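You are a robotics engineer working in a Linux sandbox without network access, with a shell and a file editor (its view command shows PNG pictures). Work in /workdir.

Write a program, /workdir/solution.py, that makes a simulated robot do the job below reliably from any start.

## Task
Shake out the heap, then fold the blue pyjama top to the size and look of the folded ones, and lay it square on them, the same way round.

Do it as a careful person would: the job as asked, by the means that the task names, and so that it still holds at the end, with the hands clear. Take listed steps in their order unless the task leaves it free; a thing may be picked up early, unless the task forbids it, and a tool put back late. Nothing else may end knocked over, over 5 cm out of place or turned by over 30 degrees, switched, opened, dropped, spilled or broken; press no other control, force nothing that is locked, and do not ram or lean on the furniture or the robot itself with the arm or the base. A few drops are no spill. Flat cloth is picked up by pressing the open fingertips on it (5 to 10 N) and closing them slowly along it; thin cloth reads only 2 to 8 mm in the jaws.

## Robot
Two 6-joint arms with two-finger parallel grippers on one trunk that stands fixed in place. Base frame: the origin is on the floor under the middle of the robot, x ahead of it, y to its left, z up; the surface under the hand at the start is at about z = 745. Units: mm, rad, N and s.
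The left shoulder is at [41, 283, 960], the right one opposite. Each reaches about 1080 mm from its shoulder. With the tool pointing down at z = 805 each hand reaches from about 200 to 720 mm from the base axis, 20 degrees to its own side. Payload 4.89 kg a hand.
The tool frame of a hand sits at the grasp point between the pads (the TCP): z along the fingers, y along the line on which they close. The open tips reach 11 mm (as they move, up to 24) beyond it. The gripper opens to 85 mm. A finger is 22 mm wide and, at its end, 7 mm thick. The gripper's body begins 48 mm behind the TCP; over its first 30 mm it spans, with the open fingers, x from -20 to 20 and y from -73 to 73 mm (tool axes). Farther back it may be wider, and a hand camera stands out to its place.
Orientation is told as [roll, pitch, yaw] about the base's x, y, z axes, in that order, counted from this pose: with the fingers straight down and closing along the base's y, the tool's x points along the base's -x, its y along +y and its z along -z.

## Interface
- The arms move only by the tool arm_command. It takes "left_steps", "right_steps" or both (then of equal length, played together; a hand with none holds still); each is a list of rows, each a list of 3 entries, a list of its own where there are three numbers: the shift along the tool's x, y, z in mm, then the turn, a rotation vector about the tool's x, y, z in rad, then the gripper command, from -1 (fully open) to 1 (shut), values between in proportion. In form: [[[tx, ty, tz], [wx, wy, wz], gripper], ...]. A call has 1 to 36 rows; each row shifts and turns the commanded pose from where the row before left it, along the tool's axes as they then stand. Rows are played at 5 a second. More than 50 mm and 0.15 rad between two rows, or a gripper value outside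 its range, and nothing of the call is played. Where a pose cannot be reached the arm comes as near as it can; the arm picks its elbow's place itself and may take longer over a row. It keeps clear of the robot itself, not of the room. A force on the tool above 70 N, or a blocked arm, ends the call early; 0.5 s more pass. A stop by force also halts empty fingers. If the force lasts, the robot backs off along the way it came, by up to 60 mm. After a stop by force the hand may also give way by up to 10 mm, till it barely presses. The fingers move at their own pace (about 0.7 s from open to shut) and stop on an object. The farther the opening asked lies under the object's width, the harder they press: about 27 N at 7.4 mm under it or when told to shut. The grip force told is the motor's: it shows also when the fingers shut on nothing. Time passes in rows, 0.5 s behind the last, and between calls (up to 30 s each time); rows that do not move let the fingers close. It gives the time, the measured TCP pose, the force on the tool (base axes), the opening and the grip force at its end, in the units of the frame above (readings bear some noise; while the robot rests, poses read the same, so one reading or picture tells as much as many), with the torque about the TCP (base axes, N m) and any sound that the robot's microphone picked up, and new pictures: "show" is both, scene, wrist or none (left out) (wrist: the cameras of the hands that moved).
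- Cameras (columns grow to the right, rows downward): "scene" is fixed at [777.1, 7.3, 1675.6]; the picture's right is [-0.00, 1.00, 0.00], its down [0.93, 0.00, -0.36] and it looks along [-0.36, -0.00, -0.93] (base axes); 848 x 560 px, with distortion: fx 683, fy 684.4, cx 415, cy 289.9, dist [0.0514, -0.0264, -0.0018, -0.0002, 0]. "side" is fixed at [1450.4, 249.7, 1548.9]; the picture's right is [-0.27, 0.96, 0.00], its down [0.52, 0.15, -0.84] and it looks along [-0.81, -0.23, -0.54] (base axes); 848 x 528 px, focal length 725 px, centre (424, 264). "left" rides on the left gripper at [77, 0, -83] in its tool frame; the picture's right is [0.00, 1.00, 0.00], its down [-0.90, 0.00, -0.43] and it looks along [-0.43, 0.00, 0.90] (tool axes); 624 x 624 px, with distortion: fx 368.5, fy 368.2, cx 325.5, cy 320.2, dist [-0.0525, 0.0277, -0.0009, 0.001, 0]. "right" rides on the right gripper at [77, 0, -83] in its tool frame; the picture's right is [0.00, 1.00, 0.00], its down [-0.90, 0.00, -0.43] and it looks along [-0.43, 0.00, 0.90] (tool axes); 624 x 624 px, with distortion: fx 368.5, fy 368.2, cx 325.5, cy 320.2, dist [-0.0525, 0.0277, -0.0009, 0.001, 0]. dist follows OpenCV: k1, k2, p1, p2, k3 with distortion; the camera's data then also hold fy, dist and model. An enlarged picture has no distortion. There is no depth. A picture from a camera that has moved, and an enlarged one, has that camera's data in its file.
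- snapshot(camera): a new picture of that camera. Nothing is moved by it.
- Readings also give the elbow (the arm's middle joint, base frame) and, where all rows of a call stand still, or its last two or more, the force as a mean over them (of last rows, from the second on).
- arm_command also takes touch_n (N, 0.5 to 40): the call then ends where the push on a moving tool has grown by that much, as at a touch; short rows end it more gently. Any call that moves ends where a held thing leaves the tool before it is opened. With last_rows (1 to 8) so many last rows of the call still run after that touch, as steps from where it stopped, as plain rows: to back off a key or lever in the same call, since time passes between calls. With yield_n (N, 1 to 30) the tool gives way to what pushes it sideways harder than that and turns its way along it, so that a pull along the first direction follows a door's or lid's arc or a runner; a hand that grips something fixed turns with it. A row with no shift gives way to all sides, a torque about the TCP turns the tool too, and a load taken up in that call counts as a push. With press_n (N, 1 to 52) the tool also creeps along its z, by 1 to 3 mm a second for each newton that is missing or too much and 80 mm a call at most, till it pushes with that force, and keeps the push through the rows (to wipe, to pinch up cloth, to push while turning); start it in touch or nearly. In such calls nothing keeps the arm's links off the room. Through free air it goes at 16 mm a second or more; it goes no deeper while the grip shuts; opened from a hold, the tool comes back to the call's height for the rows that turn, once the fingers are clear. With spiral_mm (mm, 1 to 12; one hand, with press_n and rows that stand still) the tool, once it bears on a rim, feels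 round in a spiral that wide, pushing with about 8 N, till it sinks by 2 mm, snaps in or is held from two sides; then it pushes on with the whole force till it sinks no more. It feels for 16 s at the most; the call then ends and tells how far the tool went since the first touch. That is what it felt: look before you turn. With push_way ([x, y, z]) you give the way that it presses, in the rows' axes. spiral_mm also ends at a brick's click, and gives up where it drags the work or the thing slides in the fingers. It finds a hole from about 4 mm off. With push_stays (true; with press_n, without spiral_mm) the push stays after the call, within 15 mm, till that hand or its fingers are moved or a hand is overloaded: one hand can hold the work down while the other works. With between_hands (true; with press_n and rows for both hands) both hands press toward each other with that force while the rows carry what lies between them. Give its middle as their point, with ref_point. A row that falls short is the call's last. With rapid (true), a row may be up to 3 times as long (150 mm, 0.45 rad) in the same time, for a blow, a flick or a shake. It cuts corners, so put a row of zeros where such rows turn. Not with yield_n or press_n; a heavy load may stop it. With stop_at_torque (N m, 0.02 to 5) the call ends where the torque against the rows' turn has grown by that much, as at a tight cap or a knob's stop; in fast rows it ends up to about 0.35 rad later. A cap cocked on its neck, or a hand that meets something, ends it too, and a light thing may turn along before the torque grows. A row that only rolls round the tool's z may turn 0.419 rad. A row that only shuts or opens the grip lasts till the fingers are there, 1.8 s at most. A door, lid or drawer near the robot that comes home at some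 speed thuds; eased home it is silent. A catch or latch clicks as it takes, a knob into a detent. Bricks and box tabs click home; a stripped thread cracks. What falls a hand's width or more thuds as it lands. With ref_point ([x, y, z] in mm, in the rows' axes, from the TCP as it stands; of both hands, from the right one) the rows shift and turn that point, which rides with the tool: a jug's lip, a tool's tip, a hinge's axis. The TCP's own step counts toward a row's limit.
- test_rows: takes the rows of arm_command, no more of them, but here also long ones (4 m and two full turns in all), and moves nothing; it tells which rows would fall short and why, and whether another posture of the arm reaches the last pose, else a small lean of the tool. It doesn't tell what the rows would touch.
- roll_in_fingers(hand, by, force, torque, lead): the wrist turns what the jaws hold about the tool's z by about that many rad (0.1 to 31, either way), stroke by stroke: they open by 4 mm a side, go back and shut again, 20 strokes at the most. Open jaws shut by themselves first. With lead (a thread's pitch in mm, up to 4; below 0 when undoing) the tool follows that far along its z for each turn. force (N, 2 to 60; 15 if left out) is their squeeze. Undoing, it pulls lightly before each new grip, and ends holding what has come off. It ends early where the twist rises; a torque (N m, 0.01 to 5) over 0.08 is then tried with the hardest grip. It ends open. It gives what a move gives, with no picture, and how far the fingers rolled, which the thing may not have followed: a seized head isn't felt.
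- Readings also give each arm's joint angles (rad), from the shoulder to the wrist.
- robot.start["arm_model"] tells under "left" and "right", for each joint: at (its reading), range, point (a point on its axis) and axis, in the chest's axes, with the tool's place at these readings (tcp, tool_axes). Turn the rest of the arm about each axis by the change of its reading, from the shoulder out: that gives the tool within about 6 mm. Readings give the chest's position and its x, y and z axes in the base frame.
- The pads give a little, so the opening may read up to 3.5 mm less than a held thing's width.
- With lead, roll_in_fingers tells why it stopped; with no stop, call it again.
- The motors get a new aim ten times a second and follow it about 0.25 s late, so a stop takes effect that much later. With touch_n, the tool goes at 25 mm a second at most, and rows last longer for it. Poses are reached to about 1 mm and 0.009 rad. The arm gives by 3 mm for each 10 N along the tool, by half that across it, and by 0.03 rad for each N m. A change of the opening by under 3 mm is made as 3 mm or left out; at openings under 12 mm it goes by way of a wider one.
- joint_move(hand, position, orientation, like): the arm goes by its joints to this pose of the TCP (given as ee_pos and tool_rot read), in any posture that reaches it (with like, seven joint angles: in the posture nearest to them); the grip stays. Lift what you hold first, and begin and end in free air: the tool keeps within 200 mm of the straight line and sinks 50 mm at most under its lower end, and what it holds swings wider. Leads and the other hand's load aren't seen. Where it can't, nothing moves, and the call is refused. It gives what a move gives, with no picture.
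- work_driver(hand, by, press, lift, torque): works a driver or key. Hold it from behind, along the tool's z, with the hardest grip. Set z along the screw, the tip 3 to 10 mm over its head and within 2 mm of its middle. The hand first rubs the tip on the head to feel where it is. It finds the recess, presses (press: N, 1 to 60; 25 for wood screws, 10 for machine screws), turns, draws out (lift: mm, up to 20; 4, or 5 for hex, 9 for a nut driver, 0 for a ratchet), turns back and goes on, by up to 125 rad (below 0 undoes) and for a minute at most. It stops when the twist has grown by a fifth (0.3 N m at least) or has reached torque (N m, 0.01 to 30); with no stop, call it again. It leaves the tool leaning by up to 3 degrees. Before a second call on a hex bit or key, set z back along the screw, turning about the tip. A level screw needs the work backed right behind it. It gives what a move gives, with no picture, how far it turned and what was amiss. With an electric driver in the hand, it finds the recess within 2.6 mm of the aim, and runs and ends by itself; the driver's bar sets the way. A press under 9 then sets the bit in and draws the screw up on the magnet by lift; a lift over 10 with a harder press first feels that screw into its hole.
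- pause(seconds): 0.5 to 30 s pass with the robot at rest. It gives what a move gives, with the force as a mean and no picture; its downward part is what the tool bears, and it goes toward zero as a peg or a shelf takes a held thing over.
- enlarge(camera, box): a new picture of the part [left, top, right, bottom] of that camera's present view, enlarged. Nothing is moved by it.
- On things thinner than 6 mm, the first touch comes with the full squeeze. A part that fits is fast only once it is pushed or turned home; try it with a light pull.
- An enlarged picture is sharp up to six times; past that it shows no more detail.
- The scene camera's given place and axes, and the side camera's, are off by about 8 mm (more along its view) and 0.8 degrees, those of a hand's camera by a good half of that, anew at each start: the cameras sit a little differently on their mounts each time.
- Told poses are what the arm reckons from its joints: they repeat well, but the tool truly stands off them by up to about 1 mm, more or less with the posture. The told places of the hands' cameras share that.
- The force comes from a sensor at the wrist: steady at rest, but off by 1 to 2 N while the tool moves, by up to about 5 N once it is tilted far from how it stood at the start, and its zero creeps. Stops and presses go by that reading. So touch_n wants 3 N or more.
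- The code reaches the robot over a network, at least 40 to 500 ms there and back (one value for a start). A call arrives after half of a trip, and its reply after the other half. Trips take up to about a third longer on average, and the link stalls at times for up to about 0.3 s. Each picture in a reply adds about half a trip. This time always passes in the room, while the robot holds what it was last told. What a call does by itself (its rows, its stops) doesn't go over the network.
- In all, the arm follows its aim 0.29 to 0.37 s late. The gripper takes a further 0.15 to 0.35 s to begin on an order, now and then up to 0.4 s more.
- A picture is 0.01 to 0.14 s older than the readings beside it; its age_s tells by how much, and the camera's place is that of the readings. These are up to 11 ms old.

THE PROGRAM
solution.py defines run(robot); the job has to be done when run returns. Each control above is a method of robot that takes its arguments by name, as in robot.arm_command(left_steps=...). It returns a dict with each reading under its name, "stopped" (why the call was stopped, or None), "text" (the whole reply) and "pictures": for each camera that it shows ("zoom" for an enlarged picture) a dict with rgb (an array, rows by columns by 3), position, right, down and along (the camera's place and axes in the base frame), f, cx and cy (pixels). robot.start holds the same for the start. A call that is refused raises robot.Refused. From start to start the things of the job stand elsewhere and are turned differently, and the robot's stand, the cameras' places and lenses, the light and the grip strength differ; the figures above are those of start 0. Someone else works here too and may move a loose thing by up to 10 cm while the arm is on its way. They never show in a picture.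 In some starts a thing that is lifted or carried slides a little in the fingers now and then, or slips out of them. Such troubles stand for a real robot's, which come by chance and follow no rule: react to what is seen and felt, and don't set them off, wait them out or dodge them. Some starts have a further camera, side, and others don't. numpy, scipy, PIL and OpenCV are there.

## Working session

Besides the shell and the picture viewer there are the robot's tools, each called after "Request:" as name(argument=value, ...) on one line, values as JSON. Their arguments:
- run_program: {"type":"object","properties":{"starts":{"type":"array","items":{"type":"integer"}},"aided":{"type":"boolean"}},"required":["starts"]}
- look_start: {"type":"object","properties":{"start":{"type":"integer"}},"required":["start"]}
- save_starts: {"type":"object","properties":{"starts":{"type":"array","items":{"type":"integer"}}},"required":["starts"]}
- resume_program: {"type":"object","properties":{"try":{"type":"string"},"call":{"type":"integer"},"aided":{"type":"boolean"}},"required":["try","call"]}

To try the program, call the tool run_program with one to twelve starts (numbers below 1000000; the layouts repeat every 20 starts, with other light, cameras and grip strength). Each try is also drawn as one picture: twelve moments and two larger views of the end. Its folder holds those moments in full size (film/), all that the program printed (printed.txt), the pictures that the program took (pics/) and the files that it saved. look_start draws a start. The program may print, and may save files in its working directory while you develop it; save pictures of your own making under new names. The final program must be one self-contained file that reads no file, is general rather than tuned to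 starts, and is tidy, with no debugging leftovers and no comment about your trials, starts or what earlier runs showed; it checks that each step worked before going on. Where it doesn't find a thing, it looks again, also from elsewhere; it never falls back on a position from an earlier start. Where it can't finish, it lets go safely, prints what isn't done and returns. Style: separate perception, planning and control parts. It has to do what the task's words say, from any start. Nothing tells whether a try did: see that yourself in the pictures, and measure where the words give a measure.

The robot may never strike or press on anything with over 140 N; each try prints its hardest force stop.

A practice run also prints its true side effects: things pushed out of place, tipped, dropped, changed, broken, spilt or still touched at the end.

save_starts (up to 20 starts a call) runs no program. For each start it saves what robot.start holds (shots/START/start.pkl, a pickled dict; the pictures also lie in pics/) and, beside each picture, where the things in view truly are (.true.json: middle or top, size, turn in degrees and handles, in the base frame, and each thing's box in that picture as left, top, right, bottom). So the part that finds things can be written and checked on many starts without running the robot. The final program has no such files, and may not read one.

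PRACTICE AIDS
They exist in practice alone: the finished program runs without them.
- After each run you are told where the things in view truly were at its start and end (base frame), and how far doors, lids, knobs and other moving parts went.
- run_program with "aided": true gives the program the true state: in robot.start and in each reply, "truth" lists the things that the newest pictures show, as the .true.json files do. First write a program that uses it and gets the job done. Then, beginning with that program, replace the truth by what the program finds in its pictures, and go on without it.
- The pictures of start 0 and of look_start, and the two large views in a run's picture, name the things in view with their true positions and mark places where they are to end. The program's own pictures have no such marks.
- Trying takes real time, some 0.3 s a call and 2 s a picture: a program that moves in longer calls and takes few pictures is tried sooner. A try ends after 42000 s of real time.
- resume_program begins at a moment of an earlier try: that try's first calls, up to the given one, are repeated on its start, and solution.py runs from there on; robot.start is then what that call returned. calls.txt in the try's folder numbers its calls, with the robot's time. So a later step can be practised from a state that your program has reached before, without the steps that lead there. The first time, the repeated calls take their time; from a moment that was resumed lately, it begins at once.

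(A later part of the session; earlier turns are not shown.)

View /tmp/m.png

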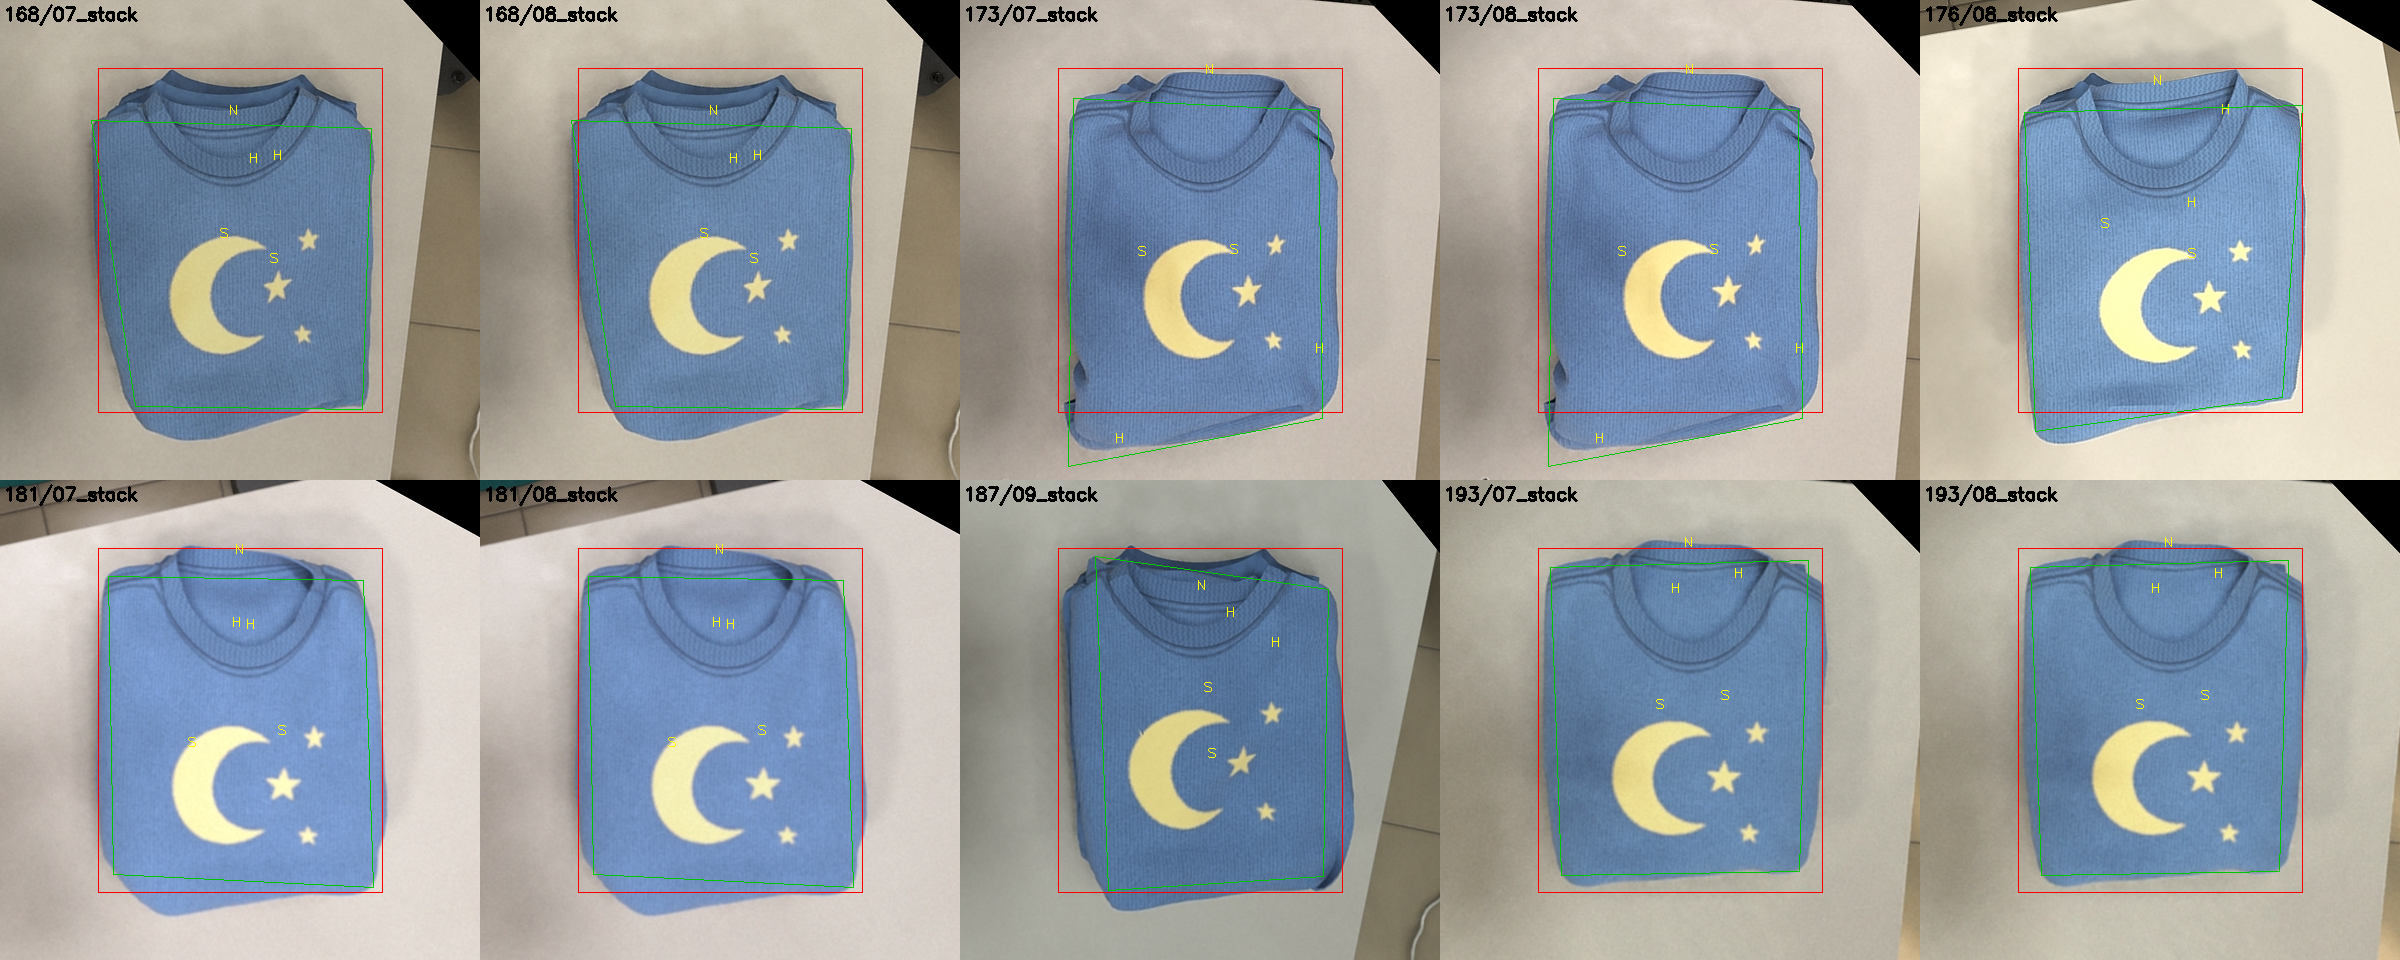

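View /tmp/half.png

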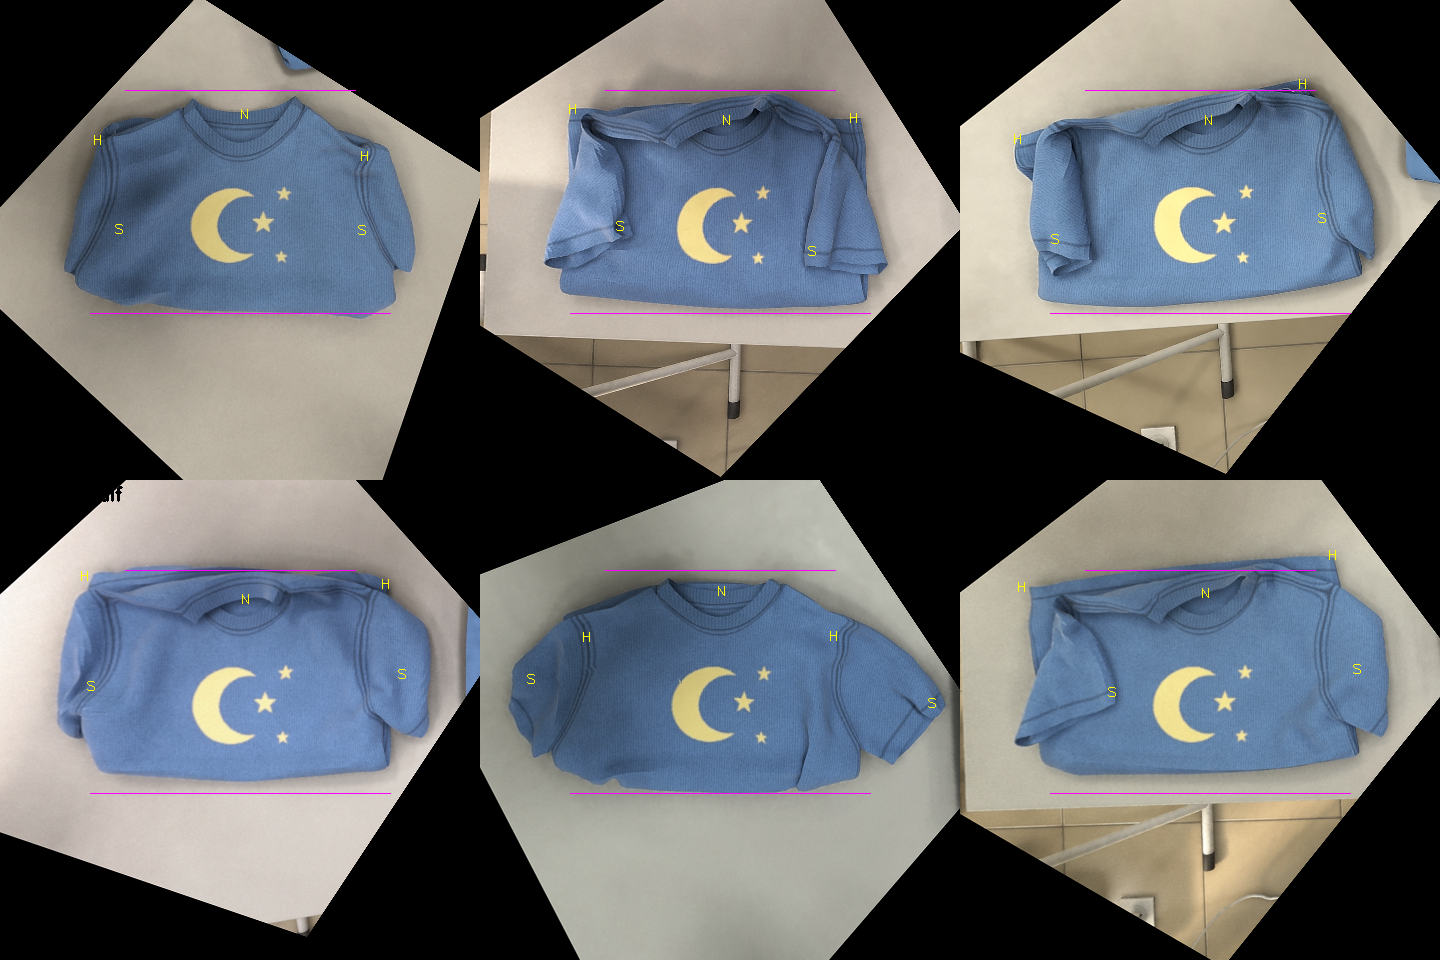

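```bash
cd /workdir; cat src/10_base.py src/30_motion.py src/40_plan.py
```

```text
"""Shake out a pyjama top, fold it and lay it on the pile of folded ones.

Lengths are in mm and angles in degrees, in the robot's base frame.
"""
from dataclasses import dataclass, field, replace
from functools import cached_property, partial
from itertools import islice, permutations, product

import cv2
import numpy as np
from scipy import ndimage
from scipy.spatial.transform import Rotation

HANDS = ("left", "right")
SIDE = {"left": 1, "right": -1}
OTHER = {"left": "right", "right": "left"}
UP = np.array([0.0, 0.0, 1.0])
TABLE_Z = 745.0


class Setback(Exception):
    """A step did not work out; the garment has to be looked at anew."""


def heading(angle):
    """The level unit vector (x, y) at an azimuth."""
    angle = np.radians(angle)
    return np.stack([np.cos(angle), np.sin(angle)], -1)


def azimuth(vector):
    vector = np.asarray(vector)
    return np.degrees(np.arctan2(vector[..., 1], vector[..., 0]))


def wrap(angle, period=360.0):
    return (angle + period / 2) % period - period / 2


def length(vector):
    return np.linalg.norm(vector, axis=-1)


def at_height(xy, z):
    xy = np.asarray(xy, float)[..., :2]
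    return np.concatenate([xy, np.broadcast_to(z, xy.shape[:-1])[..., None]], -1)


@dataclass
class Frame:
    """A point on the table and an azimuth; on a garment that runs from the collar downward."""
    origin: np.ndarray
    axis: float

    def local(self, xy):
        offset = np.asarray(xy)[..., :2] - self.origin
        return np.stack([offset @ heading(self.axis), offset @ heading(self.axis + 90)], -1)

    def point(self, along, across):
        return (self.origin + np.multiply.outer(along, heading(self.axis))
                + np.multiply.outer(across, heading(self.axis + 90)))


@dataclass
class Box(Frame):
    """A rectangle round its origin."""
    length: float
    width: float
    top: float = TABLE_Z

    def corners(self, margin=0.0):
        return np.array([self.point(a * (self.length / 2 + margin), b * (self.width / 2 + margin))
                         for a, b in ((-1, -1), (-1, 1), (1, 1), (1, -1))])

    def distance(self, xy):
        """Distance from the outline, below zero inside."""
        excess = np.abs(self.local(xy)) - [self.length / 2, self.width / 2]
        return length(np.maximum(excess, 0)) + np.minimum(excess.max(-1), 0)


# ---------------------------------------------------------------------------
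# Planning: arm motions
# ---------------------------------------------------------------------------

ARM_BASE = {"left": np.array([60.0, 420.0, 960.0]), "right": np.array([60.0, -420.0, 960.0])}
UPPER_ARM, FOREARM, WRIST_OFFSET, WRIST_LINK, TOOL_LENGTH = 425.0, 392.0, 134.0, 100.0, 242.0
FINGERS_DOWN = np.diag([-1.0, 1.0, -1.0])
TIP = 22.0                  # from the TCP to where the fingertips hold cloth
ROW_SHIFT, ROW_TURN = 48.0, 0.145
LINK_RADII = np.array([50.0, 55.0, 38.0, 40.0, 40.0, 42.0, 22.0, 32.0, 16.0])
ARM_GAP = 25.0              # kept between the two arms
LEANS = np.array([(x, y) for x in range(-72, 73, 6) for y in range(-72, 73, 6)
                  if np.hypot(x, y) <= 72], float)


@dataclass
class Aim:
    """Where a hand's fingertips are to be; the tool may lean as the reach needs it."""
    point: np.ndarray
    yaw: float
    lean: np.ndarray = field(default_factory=lambda: np.zeros(2))   # where the tips point, by how much
    level_tips: bool = False                                        # lean only about the closing line
    rigid: bool = False                                             # lean exactly as given


def tool_rotation(yaw, lean):
    lean = np.radians(np.asarray(lean, float))
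    tilt = np.stack([lean[..., 1], -lean[..., 0], np.zeros(lean.shape[:-1])], -1)
    upright = Rotation.from_euler("z", yaw, degrees=True).as_matrix() @ FINGERS_DOWN
    return Rotation.from_rotvec(tilt).as_matrix() @ upright


def aim_of(tcp, rotation):
    """The aim that gives this tool pose."""
    z = rotation[:, 2]
    lean = z[:2] / max(length(z[:2]), 1e-9) * np.degrees(np.arccos(np.clip(-z[2], -1, 1)))
    spin = tool_rotation(0.0, lean).T @ rotation
    return Aim(tcp + TIP * z, -float(azimuth(spin[:, 0])), lean, rigid=True)


def pose_of(aim):
    rotation = tool_rotation(aim.yaw, aim.lean)
    return aim.point - TIP * rotation[:, 2], rotation


class Posture:
    """The links of one arm as capsules, for any number of tool poses."""

    def __init__(self, hand, tcp, rotation):
        x, y, z = (rotation[..., i] for i in range(3))
        base, wrist = ARM_BASE[hand], tcp - TOOL_LENGTH * z
        spread = np.maximum(length((wrist - base)[..., :2]), WRIST_OFFSET + 1)
        swing = azimuth(wrist - base) + SIDE[hand] * np.degrees(np.arcsin(WRIST_OFFSET / spread))
        out, inward = at_height(heading(swing), 0.0), at_height(heading(swing - 90 * SIDE[hand]), 0.0)
        link = SIDE[hand] * np.cross(inward, z)
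        link /= length(link)[..., None]
        knuckle = wrist - WRIST_LINK * link
        ahead, above = ((knuckle - base) * out).sum(-1), knuckle[..., 2] - base[2]
        self.stretch = np.hypot(ahead, above)
        cosine = (UPPER_ARM ** 2 + self.stretch ** 2 - FOREARM ** 2) / (2 * UPPER_ARM * self.stretch)
        rise = (np.arctan2(above, ahead) + np.arccos(np.clip(cosine, -1, 1)))[..., None]
        elbow = base + UPPER_ARM * (np.cos(rise) * out + np.sin(rise) * UP)
        self.roll = np.degrees(np.arctan2((np.cross(link, -x) * z).sum(-1), (link * -x).sum(-1)))
        self.ahead = ahead
        camera = tcp + 85 * x - 100 * z
        links = [(base + 138 * inward, elbow + 138 * inward), (elbow + 27 * inward, elbow + 147 * inward),
                 (elbow + 7 * inward, knuckle - 127 * inward), (knuckle - 147 * inward, knuckle - 7 * inward),
                 (knuckle - 10 * link, knuckle + 110 * link), (wrist - 20 * z, wrist + 140 * z),
                 (tcp - 72 * z - 45 * y, tcp - 72 * z + 45 * y), (camera, camera - z),
                 (tcp - 50 * z, tcp + 8 * z)]
        self.starts = np.stack([a for a, _ in links], -2)
        self.ends = np.stack([b for _, b in links], -2)

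    def workable(self, pile, slack=0.0):
        """Within the joints' range, and clear of the table and the pile."""
        points = np.concatenate([self.starts[..., 2:-1, :], self.ends[..., 2:-1, :]], -2)
        radii = np.tile(LINK_RADII[2:-1], 2)
        ground = TABLE_Z if pile is None else np.where(pile.distance(points) < radii, pile.top, TABLE_Z)
        clear = (points[..., 2] - radii - ground).min(-1) > 12 - slack
        return (clear & (self.stretch < 803 + slack) & (self.ahead > 140 - slack)
                & (np.abs(self.roll) < 163 + slack))


def arm_gap(left, right, left_index=Ellipsis, right_index=Ellipsis):
    """The least distance between the links of the two arms."""
    p, q = left.starts[left_index][..., :, None, :], right.starts[right_index][..., None, :, :]
    u, v = left.ends[left_index][..., :, None, :] - p, right.ends[right_index][..., None, :, :] - q
    w = p - q
    uu, vv, uv, uw, vw = ((a * b).sum(-1) for a, b in ((u, u), (v, v), (u, v), (u, w), (v, w)))
    s = np.clip((uv * vw - vv * uw) / np.maximum(uu * vv - uv ** 2, 1e-6), 0, 1)
    t = np.clip((uv * s + vw) / vv, 0, 1)
    s = np.clip((uv * t - uw) / uu, 0, 1)
    gaps = length(w + s[..., None] * u - t[..., None] * v) - LINK_RADII[:, None] - LINK_RADII
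    return gaps.min((-1, -2))


def choose_leans(aims, before, pile):
    """Fix both tools' leans: as near as can be to those wished for and those before."""
    options = {}
    for hand, aim in aims.items():
        if aim.rigid:
            leans = aim.lean[None]
        elif aim.level_tips:
            leans = np.arange(-40, 41, 4.0)[:, None] * heading(aim.yaw)
        else:
            leans = aim.lean + LEANS
            leans = leans[length(leans) <= 75]
        rotation = tool_rotation(aim.yaw, leans)
        posture = Posture(hand, aim.point - TIP * rotation[..., 2], rotation)
        cost = length(leans - aim.lean) ** 2
        if before is not None:
            cost = cost + 0.25 * length(leans - before[hand].lean) ** 2
        usable = np.flatnonzero(posture.workable(pile) | aim.rigid)
        if not len(usable):
            return None
        options[hand] = leans, posture, cost, usable[np.argsort(cost[usable])]
    (_, left, left_cost, lefts), (_, right, right_cost, rights) = options["left"], options["right"]
    i, j = lefts[0], rights[0]
    if arm_gap(left, right, i, j) < ARM_GAP + 12 and len(lefts) * len(rights) > 1:
        few = [index[:120:max(1, min(len(index), 120) // 24)] for index in (lefts, rights)]
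        i, j = (grid.ravel() for grid in np.meshgrid(*few))
        clear = arm_gap(left, right, i, j) >= ARM_GAP + 12
        if not clear.any():
            return None
        best = np.argmin(np.where(clear, left_cost[i] + right_cost[j], np.inf))
        i, j = i[best], j[best]
    return {hand: replace(aims[hand], lean=options[hand][0][k], rigid=True) for hand, k in zip(HANDS, (i, j))}


def blend(first, second, share):
    return {hand: Aim(first[hand].point + share * (second[hand].point - first[hand].point),
                      first[hand].yaw + share * (second[hand].yaw - first[hand].yaw),
                      first[hand].lean + share * (second[hand].lean - first[hand].lean)) for hand in HANDS}


def connect(first, second, pile, depth=3):
    """The stations that lead from one pair of fixed aims to the next without a clash."""
    stations = [blend(first, second, share) for share in np.linspace(0, 1, 9)[1:-1]]
    postures = {hand: Posture(hand, *map(np.array, zip(*(pose_of(s[hand]) for s in stations)))) for hand in HANDS}
    moving = [hand for hand in HANDS if first[hand] is not second[hand]]
    if any(np.abs(np.diff(postures[hand].roll)).max() > 180 for hand in moving):
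        return None
    if (all(postures[hand].workable(pile, slack=9).all() for hand in moving)
            and arm_gap(*postures.values()).min() >= ARM_GAP):
        return [second]
    if depth == 0:
        return None
    halfway = blend(first, second, 0.5)
    middle = choose_leans({hand: halfway[hand] if hand in moving else first[hand] for hand in HANDS}, None, pile)
    if middle is None:
        return None
    middle.update({hand: first[hand] for hand in HANDS if hand not in moving})
    head = connect(first, middle, pile, depth - 1)
    tail = head and connect(middle, second, pile, depth - 1)
    return tail and head + tail


def plan_route(start, waypoints, pile):
    """Stations from the start through the waypoints, or None. A hand without an aim stays."""
    route = [start]
    for waypoint in waypoints:
        here = route[-1]
        there = choose_leans({**here, **waypoint}, here, pile)
        if there is None:
            return None
        for hand in HANDS:
            if hand in waypoint:
                roll = [Posture(hand, *pose_of(aim[hand])).roll for aim in (here, there)]
                turn = roll[0] - roll[1]
                there[hand].yaw = here[hand].yaw + turn + wrap(there[hand].yaw - here[hand].yaw - turn)
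            else:
                there[hand] = here[hand]
        leg = connect(here, there, pile)
        if leg is None:
            return None
        route += leg
    return route


def sample_route(route, shift=ROW_SHIFT):
    """Tool poses along the route, one pair for each row."""
    fine = [route[0]] + [blend(a, b, share) for a, b in zip(route, route[1:]) for share in np.linspace(0, 1, 7)[1:]]
    effort = np.zeros(len(fine) - 1)
    for hand in HANDS:
        tcp, rotation = map(np.array, zip(*(pose_of(station[hand]) for station in fine)))
        turn = Rotation.from_matrix(rotation[:-1].transpose(0, 2, 1) @ rotation[1:]).magnitude()
        effort = np.maximum.reduce([effort, length(np.diff(tcp, axis=0)) / shift, turn / (ROW_TURN * shift / ROW_SHIFT)])
    effort = np.r_[0, np.cumsum(effort + 1e-6)]
    poses = []
    for index in np.interp(np.linspace(0, effort[-1], int(effort[-1]) + 2)[1:], effort, np.arange(len(fine))):
        whole = min(int(index), len(fine) - 2)
        poses.append({hand: pose_of(aim) for hand, aim in blend(fine[whole], fine[whole + 1], index - whole).items()})
    return poses



# ---------------------------------------------------------------------------
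# Planning: how to take the garment
# ---------------------------------------------------------------------------

HOVER_Z = TABLE_Z + 60
PILE_GAP = 38.0             # kept between the pile and the middle of a pinch
PARKED = {hand: Aim(np.array([520.0, SIDE[hand] * 380.0, TABLE_Z + 400]), 0.0) for hand in HANDS}
CAMERA_MOUNT = np.array([77.0, 0.0, -83.0])


@dataclass
class Grasp:
    """A place to pinch, the best line to close along and how far that line may be turned."""
    point: np.ndarray
    closing: float
    play: float = 0.0
    height: float = TABLE_Z + 5


@dataclass
class Hold:
    """Cloth held by one hand, or by both as if at the ends of a bar."""
    centre: np.ndarray
    bar: float                  # azimuth from the right hand to the left one
    span: float
    yaws: dict                  # of the holding hands' tools, counted from the bar

    @classmethod
    def of(cls, aims, hands=HANDS):
        points = np.array([aims[hand].point[:2] for hand in HANDS if hand in hands])
        across = points[0] - points[-1]
        bar = 90 + wrap(float(azimuth(across)) - 90) if len(points) == 2 else 90.0
        neutral = {hand: neutral_yaw(hand, aims[hand].point) for hand in hands}
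        yaws = {hand: neutral[hand] + wrap(aims[hand].yaw - neutral[hand]) - bar for hand in hands}
        return cls(points.mean(0), bar, float(length(across)), yaws)

    def at(self, centre, z, bar=None, lean=(0.0, 0.0)):
        bar = self.bar if bar is None else bar
        aims = {}
        for hand, yaw in self.yaws.items():
            point = at_height(centre + SIDE[hand] * self.span / 2 * heading(bar), z)
            neutral = neutral_yaw(hand, point)
            aims[hand] = Aim(point, np.clip(bar + yaw, neutral - 148, neutral + 148), np.array(lean, float))
        return aims


def bar_of(grasps):
    """The azimuth from the right hand's grasp to the left hand's."""
    return 90 + wrap(azimuth(grasps["left"].point - grasps["right"].point) - 90) if len(grasps) == 2 else 90.0


def neutral_yaw(hand, point):
    """The tool's yaw at a place when the last joint is in the middle of its range."""
    offset = point[:2] - ARM_BASE[hand][:2]
    return float(azimuth(offset) + SIDE[hand] * np.degrees(np.arcsin(WRIST_OFFSET / max(length(offset), 200))))


def pinch_strain(hand, xy, closing):
    """How far a pinch lies beyond what the hand does with ease."""
    offset = xy - ARM_BASE[hand][:2]
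    strain = np.maximum(length(offset) - 880, 0) / (0.3 + np.sin(np.radians(azimuth(offset) - closing)) ** 2)
    return strain + (strain / 10) ** 2


def approach(grasps, yaws):
    """Waypoints that bring open fingertips above the cloth, and then down to it."""
    return [{hand: Aim(at_height(grasp.point, max(grasp.height + rise, floor)), yaws[hand], level_tips=rise < 100)
             for hand, grasp in grasps.items()} for rise, floor in ((100, TABLE_Z + 140), (30, HOVER_Z), (5, TABLE_Z))]


def grasp_yaws(grasps, turn, pile):
    """Ways to set the tools for these grasps that leave room for a turn afterwards, the easiest first."""
    choices = []
    for hand, grasp in grasps.items():
        found = []
        for offset in np.arange(-(grasp.play // 15), grasp.play // 15 + 1) * 15.0:
            for yaw in grasp.closing + offset + np.array([-90.0, 90.0]):
                leans = np.arange(-40, 41, 4.0)[:, None] * heading(yaw)
                rotation = tool_rotation(yaw, leans)
                posture = Posture(hand, at_height(grasp.point, grasp.height + 5) - TIP * rotation[..., 2], rotation)
                cost = length(leans) + 0.06 * np.abs(posture.roll) + np.maximum(np.abs(posture.roll - turn) - 135, 0)
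                cost = np.where(posture.workable(pile), cost, np.inf).min()
                if len(grasps) == 2:
                    across = grasps[OTHER[hand]].point - grasp.point
                    camera_inside = max(0.0, -np.cos(np.radians(yaw - azimuth(across))))
                    cost += np.clip(260 - length(across), 0, 140) / 8 * camera_inside
                if np.isfinite(cost):
                    found.append((cost + 18 * (offset / max(grasp.play, 15)) ** 2, yaw))
        choices.append(sorted(found)[:6])
    ranked = sorted(product(*choices), key=lambda choice: sum(cost for cost, _ in choice))
    return [{hand: yaw for hand, (_, yaw) in zip(grasps, choice)} for choice in ranked]


def clear_of(pile, grasps):
    return all(pile.distance(grasp.point) > PILE_GAP for grasp in grasps.values())


def corner_grasps(garment, pile, shunned):
    """Grasps that open the garment further, the most promising first: (grasps, whether they take the hem).

    Shunned is a list of places, each with the price of taking hold there.
    """
    def worth(hand, corner):
        price = sum(price for place, price in shunned if length(place - corner.point) < 60)
        strain = min(pinch_strain(hand, corner.point, corner.outward + turn) for turn in (-45, 0, 45))
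        return 300 * corner.sharpness + 0.3 * min(corner.stitched, 30) - price - 0.4 * strain

    options = []
    for left, right in permutations(garment.corners, 2):
        span, askew = length(left.point - right.point), abs(wrap(azimuth(left.point - right.point) - 90))
        if span > 110 and askew < 105:
            straightness, stitched = garment.edge_between(left, right)
            stitched = min(stitched, span)
            long_enough = np.clip(max(span - 190, stitched - 120) / 50, 0, 1)
            straight = np.clip((straightness - 0.82) / 0.1, 0, 1) * long_enough
            score = (0.5 * min(span, 330) + straight * (30 + 0.6 * stitched) - 0.8 * max(askew - 55, 0)
                     + worth("left", left) + worth("right", right))
            options.append((score, {"left": left, "right": right}, straight > 0.5 and stitched > max(0.5 * span, 130)))
    options += [(worth(hand, corner) - 60, {hand: corner}, False) for hand in HANDS for corner in garment.corners]
    ranked = [({hand: Grasp(corner.point, corner.outward, 45) for hand, corner in corners.items()}, hem)
              for _, corners, hem in sorted(options, key=lambda option: -option[0])]
    ranked += [({hand: Grasp(garment.centre, 0.0, 90)}, False) for hand in HANDS]
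    return [(grasps, hem) for grasps, hem in ranked if clear_of(pile, grasps)]


def shoulder_grasps(frame, along, across, height=TABLE_Z + 5):
    """Grasps on both sides of the collar, each for the hand that it suits, the better way round first."""
    flank = 1 if heading(frame.axis + 90)[1] > 0 else -1
    ways = (flank, -flank) if abs(heading(frame.axis + 90)[1]) < 0.3 else (flank,)
    return [{hand: Grasp(frame.point(along, way * SIDE[hand] * across), frame.axis - 15 * way * SIDE[hand], 30, height)
             for hand in HANDS} for way in ways]


def viewpoints(target, radius, pile, least_slant=0, turns=(0,)):
    """Aims from which both hand cameras take in a circle on the table, the steepest view first."""
    distance = np.clip(radius / np.tan(np.radians(21)), 470, 700)
    for turn, slant in product(turns, np.radians(np.arange(least_slant, 45, 5))):
        aims = {}
        for hand in HANDS:
            camera = np.array([target[0] - distance * np.sin(slant), 0.7 * target[1] + SIDE[hand] * 125,
                               TABLE_Z + distance * np.cos(slant)])
            sight, yaw = at_height(target, TABLE_Z) - camera, SIDE[hand] * turn
            lean = heading(azimuth(sight)) * np.degrees(np.arctan2(length(sight[:2]), -sight[2])) - 7.3 * heading(yaw)
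            aims[hand] = Aim(camera + tool_rotation(yaw, lean) @ (TIP * UP - CAMERA_MOUNT), yaw, lean, rigid=True)
        if all(Posture(hand, *pose_of(aim)).workable(pile) for hand, aim in aims.items()):
            yield [aims]


# ---------------------------------------------------------------------------
# Planning: how to lay the garment
# ---------------------------------------------------------------------------

SHOULDER_PINCH = (4.0, 115.0)               # in the shoulders' frame; close to the edge, so that the collar can't flop over
HEM_DROP, SHOULDER_DROP = 385.0, 364.0      # how far the top hangs below hands that hold it there
ABOVE_SHOULDERS = 44.0      # what the collar adds to the length of cloth that is held by the shoulders
FOLD_LOSS = 15.0            # cloth taken up by the rounding of a fold
CARRY_REACH = 1045.0
# Back over a fold: how far ahead of its end and how high, as shares of the top layer's length, and the tools' lean.
BOTTOM_RETURN = ((0.68, 0.82, 0), (0.34, 0.55, 0), (0.10, 0.40, 0), (0.0, 0.28, 0), (0.0, 0.11, 0))
SIDE_RETURN = ((0.67, 0.72, 10), (0.32, 0.37, 30), (0.085, 0.17, 40), (0.0, 0.125, 40))


def placements(bars):
    """A grid of places before the robot, each with every one of the bar directions."""
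    x, y, bar = (grid.ravel() for grid in np.meshgrid(np.arange(520, 1061, 20.0), np.arange(-420, 421, 20.0), bars))
    return np.stack([x, y], -1), bar


def crowding(origin, way, outline, table, pile):
    """How far an outline, set at each origin and turned to its way, runs into the pile or off the table."""
    points = origin[:, None] + outline[:, :1] * heading(way)[:, None] + outline[:, 1:] * heading(way + 90)[:, None]
    return np.maximum(30 - pile.distance(points).min(1), 0) + np.maximum(15 + table.distance(points).max(1), 0)


def best_places(cost, origin, way, outline, table, pile, count=24):
    """Indices of cheap places that differ from each other, with a price on crowding the pile or the table's edge."""
    ranking = np.flatnonzero(np.isfinite(cost))
    for part in (outline[::11], outline):
        total = cost[ranking] + 6 * crowding(origin[ranking], way[ranking], part, table, pile)
        ranking = ranking[np.argsort(total)[:1500]]
    chosen = []
    for i in ranking:
        if len(chosen) < count and all(way[i] != way[j] or length(origin[i] - origin[j]) > 55 for j in chosen):
            chosen.append(i)
    return chosen


def rectangle(near, far, width):
    along, across = np.linspace(near, far, 9), np.linspace(-width / 2, width / 2, 13)
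    return np.array([(a, b) for a in along for b in across[[0, -1]]] + [(a, b) for a in along[[0, -1]] for b in across])


def free_travel(hold, origin, bar, way):
    """How far the bar can go from the origin along the way before a hand runs out of reach."""
    travel = np.inf
    for hand in hold.yaws:
        offset = origin + SIDE[hand] * hold.span / 2 * heading(bar) - ARM_BASE[hand][:2]
        ahead = (offset * heading(way)).sum(-1)
        spare = np.sqrt(np.maximum(ahead ** 2 + CARRY_REACH ** 2 - length(offset) ** 2, 0)) - ahead
        travel = np.minimum(travel, np.where(length(offset - 50 * heading(way)) < CARRY_REACH, spare, -1000))
    return travel


def hanging_place(table, pile):
    """A free place above the table that both hands reach with ease."""
    origin, way = placements([0.0])
    return origin[np.argmin(length(origin - [800, 0]) + 3 * crowding(origin, way, rectangle(-90, 90, 240), table, pile))]


def lifting_path(hold, place, rise):
    return [hold.at(hold.centre + 0.2 * (place - hold.centre), TABLE_Z + 130),
            hold.at(place, TABLE_Z + rise, np.clip(hold.bar, 50, 130))]


def spreading_paths(hold, drop, low_span, table, pile):
    """Paths that lay hanging cloth out so that its low end can be pinched next, the best first."""
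    origin, bar = placements(np.arange(25, 156, 10.0))
    origin, bar, way = np.tile(origin, (2, 1)), np.tile(bar, 2), np.r_[bar - 90, bar + 90]
    travel = np.minimum(free_travel(hold, origin, bar, way), drop)
    cost = 1.5 * (drop - travel) + 0.15 * np.abs(bar - hold.bar) + 2.0 * np.maximum(np.abs(bar - 90) - 55, 0)
    for hand in HANDS:
        cost += pinch_strain(hand, origin + 45 * heading(way) + SIDE[hand] * low_span / 2 * heading(bar), way)
    cost[travel < 0.6 * drop] = np.inf
    outline = np.r_[rectangle(0, 70, low_span + 50), rectangle(70, 170, SLEEVE_SPAN - 40),
                    rectangle(170, drop, max(hold.span + 30, BODY_WIDTH))]
    for i in best_places(cost, origin, way, outline, table, pile):
        profile = [(-60, drop + 30), (15, drop - 30), (travel[i], max(drop - travel[i], 26)), (travel[i], 24)]
        yield [hold.at(origin[i] + ahead * heading(way[i]), TABLE_Z + rise, bar[i]) for ahead, rise in profile]


def doubling_path(hold, end, bar, surface, drop, top_length, way_back):
    """Lay hanging cloth down along the end frame's axis, then bring the hands back over it to that frame."""
    landing = 2 * top_length - drop + FOLD_LOSS
    profile = [(landing - 25, drop + 25, 0), (landing + 35, drop - 15, 0),
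               (top_length + 15, drop - top_length + landing + 10, 0)]
    profile += [(ahead * top_length, rise * top_length, lean) for ahead, rise, lean in way_back]
    return [hold.at(end.point(ahead, 0.0), surface + rise, bar, lean * heading(end.axis)) for ahead, rise, lean in profile]


def pile_flank(pile):
    """The side of the garment, +1 for the wearer's left, by which it is carried to the pile."""
    return 1 if heading(pile.axis)[1] > 0 else -1


def bottom_fold_places(facing, folded_length, table, pile):
    """Where to lay the top front up with its bottom folded under, the best place first.

    Facing is +1 if the left hand has the wearer's left shoulder, and -1 if it has the other.
    Each frame's origin lies midway between the hands as they let go.
    """
    top_length, flank = folded_length - ABOVE_SHOULDERS, pile_flank(pile)
    hold = Hold(np.zeros(2), 90.0, SHOULDER_SPAN, dict.fromkeys(HANDS))
    origin, slant = placements(np.arange(20, 66, 5.0))
    way = flank * (90 - facing * (90 - slant))
    bar = way + 90 * facing
    cost = 0.8 * np.abs(slant - 45) + 5 * np.maximum(top_length + 15 - free_travel(hold, origin, bar, way), 0)
    for hand in HANDS:
        along = top_length - 20 if SIDE[hand] == flank else 40
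        cost += pinch_strain(hand, origin + along * heading(way) + flank * 90 * heading(way + 90), way + 90)
        cost += 0.1 * pinch_strain(hand, origin + SIDE[hand] * hold.span / 2 * heading(bar), way)
    outline = np.r_[rectangle(-ABOVE_SHOULDERS, top_length, BODY_WIDTH), rectangle(0, 150, SLEEVE_SPAN - 40)]
    hem = 2 * top_length - SHOULDER_DROP + FOLD_LOSS
    for i in best_places(cost, origin, way, outline, table, pile):
        yield HalfFold(Frame(origin[i], way[i]), -ABOVE_SHOULDERS, hem, top_length)


def bottom_fold_path(hold, top, facing, lifting_place):
    """Lift the top by its shoulders and let it double itself onto the table."""
    hold = replace(hold, span=hold.span + 3)
    bar = 90 + wrap(top.frame.axis + 90 * facing - 90)
    return (lifting_path(hold, lifting_place, SHOULDER_DROP + 40)
            + doubling_path(hold, top.frame, bar, TABLE_Z, SHOULDER_DROP, top.fold, BOTTOM_RETURN))


def side_grasps(top, half_width, pile):
    """Pairs of pinches through all layers, on the line that is to become one side of the folded top, the best first."""
    flank = pile_flank(pile)
    far = top.fold_at(flank * half_width) - 30
    for near in np.clip(top.hem + 30, top.collar + 76, far - 110) - np.array([0.0, 12.0, 24.0]):
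        grasps = {hand: Grasp(top.frame.point(far if SIDE[hand] == flank else near, flank * half_width),
                              top.frame.axis + 90, height=TABLE_Z + 12) for hand in HANDS}
        if clear_of(pile, grasps):
            yield grasps


def stacking_path(hold, top, half_width, pile):
    """Lift a half folded top by its side and let it double itself onto the pile."""
    hold, flank = replace(hold, span=hold.span + 2), pile_flank(pile)
    along = top.frame.local(hold.centre)[0] - (top.collar + top.fold) / 2
    end = Frame(pile.point(along, flank * (half_width - 8)), pile.axis - 90 * flank)
    bar = pile.axis + 90 - 90 * flank
    path = doubling_path(hold, end, bar, pile.top + 6, BODY_WIDTH / 2 + half_width - 14, 2 * half_width - 6, SIDE_RETURN)
    lifted = hold.centre - flank * 50 * heading(top.frame.axis + 90)
    before = Hold.of(path[0]).centre - 70 * heading(end.axis)
    return [hold.at(lifted, TABLE_Z + 130), hold.at(lifted, pile.top + 335), hold.at(before, pile.top + 335, bar)] + path
```

```bash
cd /workdir; python3 dev/slow.py 013; cat dev/slow.py; cat dev/aid.py; cat dev/p3.py; cat dev/mk.sh
```

```text
013_start162 (31.1, 464) [(182, 3.0, '11', 'touch_n', 29.6), (142, 1.5, '3', 'press_n', 31.1), (25, 3.9, '8', 'l:[492,', 8.9), (21, 3.8, '13', 'l:[582,', 12.7)]
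013_start163 (36.8, 874) [(307, 3.2, '11', 'touch_n', 33.8), (169, 1.5, '3', 'press_n', 36.8), (165, 1.5, '3', 'press_n', 35.3), (99, 5.3, '12', 'l:[798,', 30.6)]
013_start168 (222.1, 6784) [(405, 2.9, '2', 'press_n', 33.2), (297, 5.9, '24', 'l:[850,', 219.1), (293, 5.0, '26', 'touch_n', 41.3), (263, 6.6, '2', 'press_n', 107.4)]
013_start170 (30.4, 599) [(213, 2.9, '11', 'touch_n', 27.9), (122, 1.3, '3', 'press_n', 30.4), (118, 1.2, '3', 'press_n', 29.1), (26, 3.9, '9', 'l:[391,', 8.9)]
013_start173 (237.2, 6555) [(412, 4.0, '2', 'press_n', 45.3), (308, 6.8, '2', 'press_n', 139.6), (308, 6.2, '26', 'l:[552,', 185.9), (303, 7.2, '2', 'press_n', 95.0)]
013_start176 (214.2, 6013) [(692, 8.6, '2', 'press_n', 44.3), (301, 6.3, '27', 'l:[643,', 200.2), (294, 7.5, '2', 'press_n', 115.3), (293, 6.9, '2', 'press_n', 159.4)]
013_start181 (229.3, 6795) [(464, 6.7, '2', 'press_n', 180.0), (320, 5.9, '25', 'l:[1053', 48.2), (307, 2.4, '2', 'press_n', 32.2), (297, 6.7, '2', 'press_n', 74.2)]
013_start186 (29.3, 529) [(164, 2.9, '11', 'touch_n', 26.8), (128, 1.3, '3', 'press_n', 29.3), (110, 1.2, '3', 'press_n', 28.0), (22, 3.5, '13', 'l:[606,', 11.7)]
013_start187 (236.0, 6827) [(692, 7.4, '2', 'press_n', 40.4), (658, 12.0, '2', 'press_n', 70.4), (406, 6.7, '2', 'press_n', 95.0), (362, 7.0, '2', 'press_n', 218.4)]
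013_start193 (218.3, 6246) [(401, 7.0, '2', 'press_n', 169.6), (372, 3.4, '2', 'press_n', 38.3), (342, 7.0, '2', 'press_n', 82.3), (307, 5.2, '26', 'touch_n', 46.8)]
013_start196 (30.2, 545) [(156, 2.9, '11', 'touch_n', 27.5), (141, 1.4, '3', 'press_n', 30.2), (122, 1.3, '3', 'press_n', 28.8), (19, 3.7, '13', 'l:[645,', 12.0)]
013_start198 (245.9, 6652) [(345, 7.6, '28', 'l:[872,', 59.5), (343, 2.8, '2', 'press_n', 39.7), (292, 6.9, '2', 'press_n', 92.6), (289, 3.1, '11', 'touch_n', 34.0)]
"the longest calls in real time"
import sys,glob,re
for f in sorted(glob.glob(f'runs/{sys.argv[1]}_*/log.txt')):
    prev=(0,0); out=[]; step=''
    for l in open(f):
        if l.startswith('STEP'): step=l.split()[1]
        if l.startswith('   t ') :
            w=l.split(); t,r=float(w[1]),int(w[2]); out.append((r-prev[1],round(t-prev[0],1),w[3],w[4][:7],t)); prev=(t,r)
    print(f.split('/')[1],prev,sorted(out)[::-1][:4])


import os,pickle,time,json
T0=time.time(); LOG=open('log.txt','a'); STATE={'n':0,'truth':None}
def startno(): return int(os.getcwd().split('start')[-1].split('_')[0])
def log(*a): print(*a,file=LOG,flush=True)
def rnd(x): return np.round(x).astype(int).tolist()
def top(truth): return ([t for t in truth or [] if t['name'].startswith('blue')] or [None])[0]
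def wrapm(cls,name,after=None,before=None):
    f=getattr(cls,name)
    def g(s,*a,**k):
        if before: before(s,*a,**k)
        r=f(s,*a,**k)
        if after: after(s,r,*a,**k)
        return r
    setattr(cls,name,g)
_cmd=Hands.command
def _command(s,rows,**o):
    try: _cmd(s,rows,**o)
    finally:
        l=s.reading; log('   t',l['time_s'],round(time.time()-T0),len(next(iter(rows.values()))),*[k for k in o if k!='push_way'],*[f"{h[0]}:{rnd(l[h+'_ee_pos'])} F{l[h+'_ft_force']} w{l[h+'_grip_width']} f{l[h+'_finger_force']}" for h in rows],(l['stopped'] or '')[:90])
Hands.command=_command
def dump(name,**d):
    STATE['n']+=1; name='%02d_%s'%(STATE['n'],name); pickle.dump(dict(d,truth=STATE['truth']),open(name+'.pkl','wb')); return name
class Spy:
    def __init__(s,r): s.r=r; s.Refused=r.Refused; s.start=r.start
    def arm_command(s,**k): return s.r.arm_command(**k)
    def pause(s,**k): return s.r.pause(**k)
    def enlarge(s,**k): return s.r.enlarge(**k)
    def snapshot(s,**k):
        r=s.r.snapshot(**k)
        if r.get('truth'): STATE['truth']=list({t['name']+str(t.get('centre',[0,0,0])[2]>766 and 'yaw' in t):t for t in (STATE['truth'] or [])+r['truth']}.values())
        return r
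def _view(s,r,*a): s.last=r; s.all=getattr(s,'all',[])+r
wrapm(Eyes,'view',_view)
def _zoom(s,r,*a): s.zoom=r
wrapm(Eyes,'close_ups',_zoom)
def box(b): return b and (rnd(b.origin),round(b.axis,1),round(b.length),round(b.width),round(b.top))
wrapm(Eyes,'survey',lambda s,r:log(dump('survey',pictures=s.all),'table',box(s.table),'pile',box(s.pile),'heap',rnd(r),'offsets',s.offsets.round(1).tolist()))
wrapm(Eyes,'check_pile',lambda s,r:log(dump('pile',zoom=s.zoom,pile=vars(s.pile)) if STATE['n']<2 else 'pile',box(s.pile)))
def _garment(s,g,place=None,radius=None,z=None):
    if g is None: return log('no garment')
    t=top(STATE['truth']); sh=g.shoulders(); f=g.front; nk=f and round(f.neckline,2); f=f and f.frame
    log(dump('look' if z is None and place is not None else 'half' if place is not None else 'stack',zoom=s.zoom,centre=g.views[0].corner+340,z=g.views[0].z,pile=vars(s.pile),table=vars(s.table)),'open %.2f'%g.openness,'shoulders',sh and (rnd(sh.frame.origin),round(sh.frame.axis),sh.face_up,round(sh.misfit,1)),'print',f and (rnd(f.origin),round(f.axis)),'neck',nk)
    if t: log('   truth',json.dumps({k:v for k,v in t.items() if k not in('name','box')}))
wrapm(Eyes,'find_garment',_garment); wrapm(Eyes,'see_stack',_garment)
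wrapm(Hands,'take',before=lambda s,g,r:log('TAKE',{h:(rnd(x.point),round(x.closing),round(r[1][-1][h].yaw),rnd(r[1][-1][h].lean)) for h,x in g.items()}))
def _follow(s,route,*a,**k):
    if s.holding(): log('   route',[{h[0]:(rnd(st[h].point),round(st[h].yaw),rnd(st[h].lean)) for h in s.holding()} for st in route[1:]])
wrapm(Hands,'follow',before=_follow)
for n in ('spread','fold_bottom','stack','take_off_pile','set_down'): wrapm(Job,n,before=lambda s,*a,n=n:log('STEP',n,[x for x in a if not isinstance(x,(Shoulders,HalfFold,dict))]))
_mhf=measure_half_fold
def measure_half_fold(*a):
    s=_mhf(*a); log('HALF fold %.0f collar %.0f hem %.0f slope %.2f'%(s.fold,s.collar,s.hem,s.slope),a[1]); return s
_print=print
def print(*a,**k):
    _print(*a,**k)
    if 'file' not in k: log('PRINT',*a)
_run=run
def run(robot):
    try: _run(Spy(robot))
    except StopIteration: log('stopped by plan')
MOST_STACKINGS=2; TIME_LIMIT=205
if startno()//20%2==0: SHOULDER_PINCH=(-3.5,100.); ABOVE_SHOULDERS=36.5; SHOULDER_DROP=371.5
_sf=stack_fault
def stack_fault(*a):
    log('VERDICT',_sf(*a)); return 'test'
#!/bin/bash
cd /workdir; cat src/*.py dev/aid.py "$1" > solution.py
```

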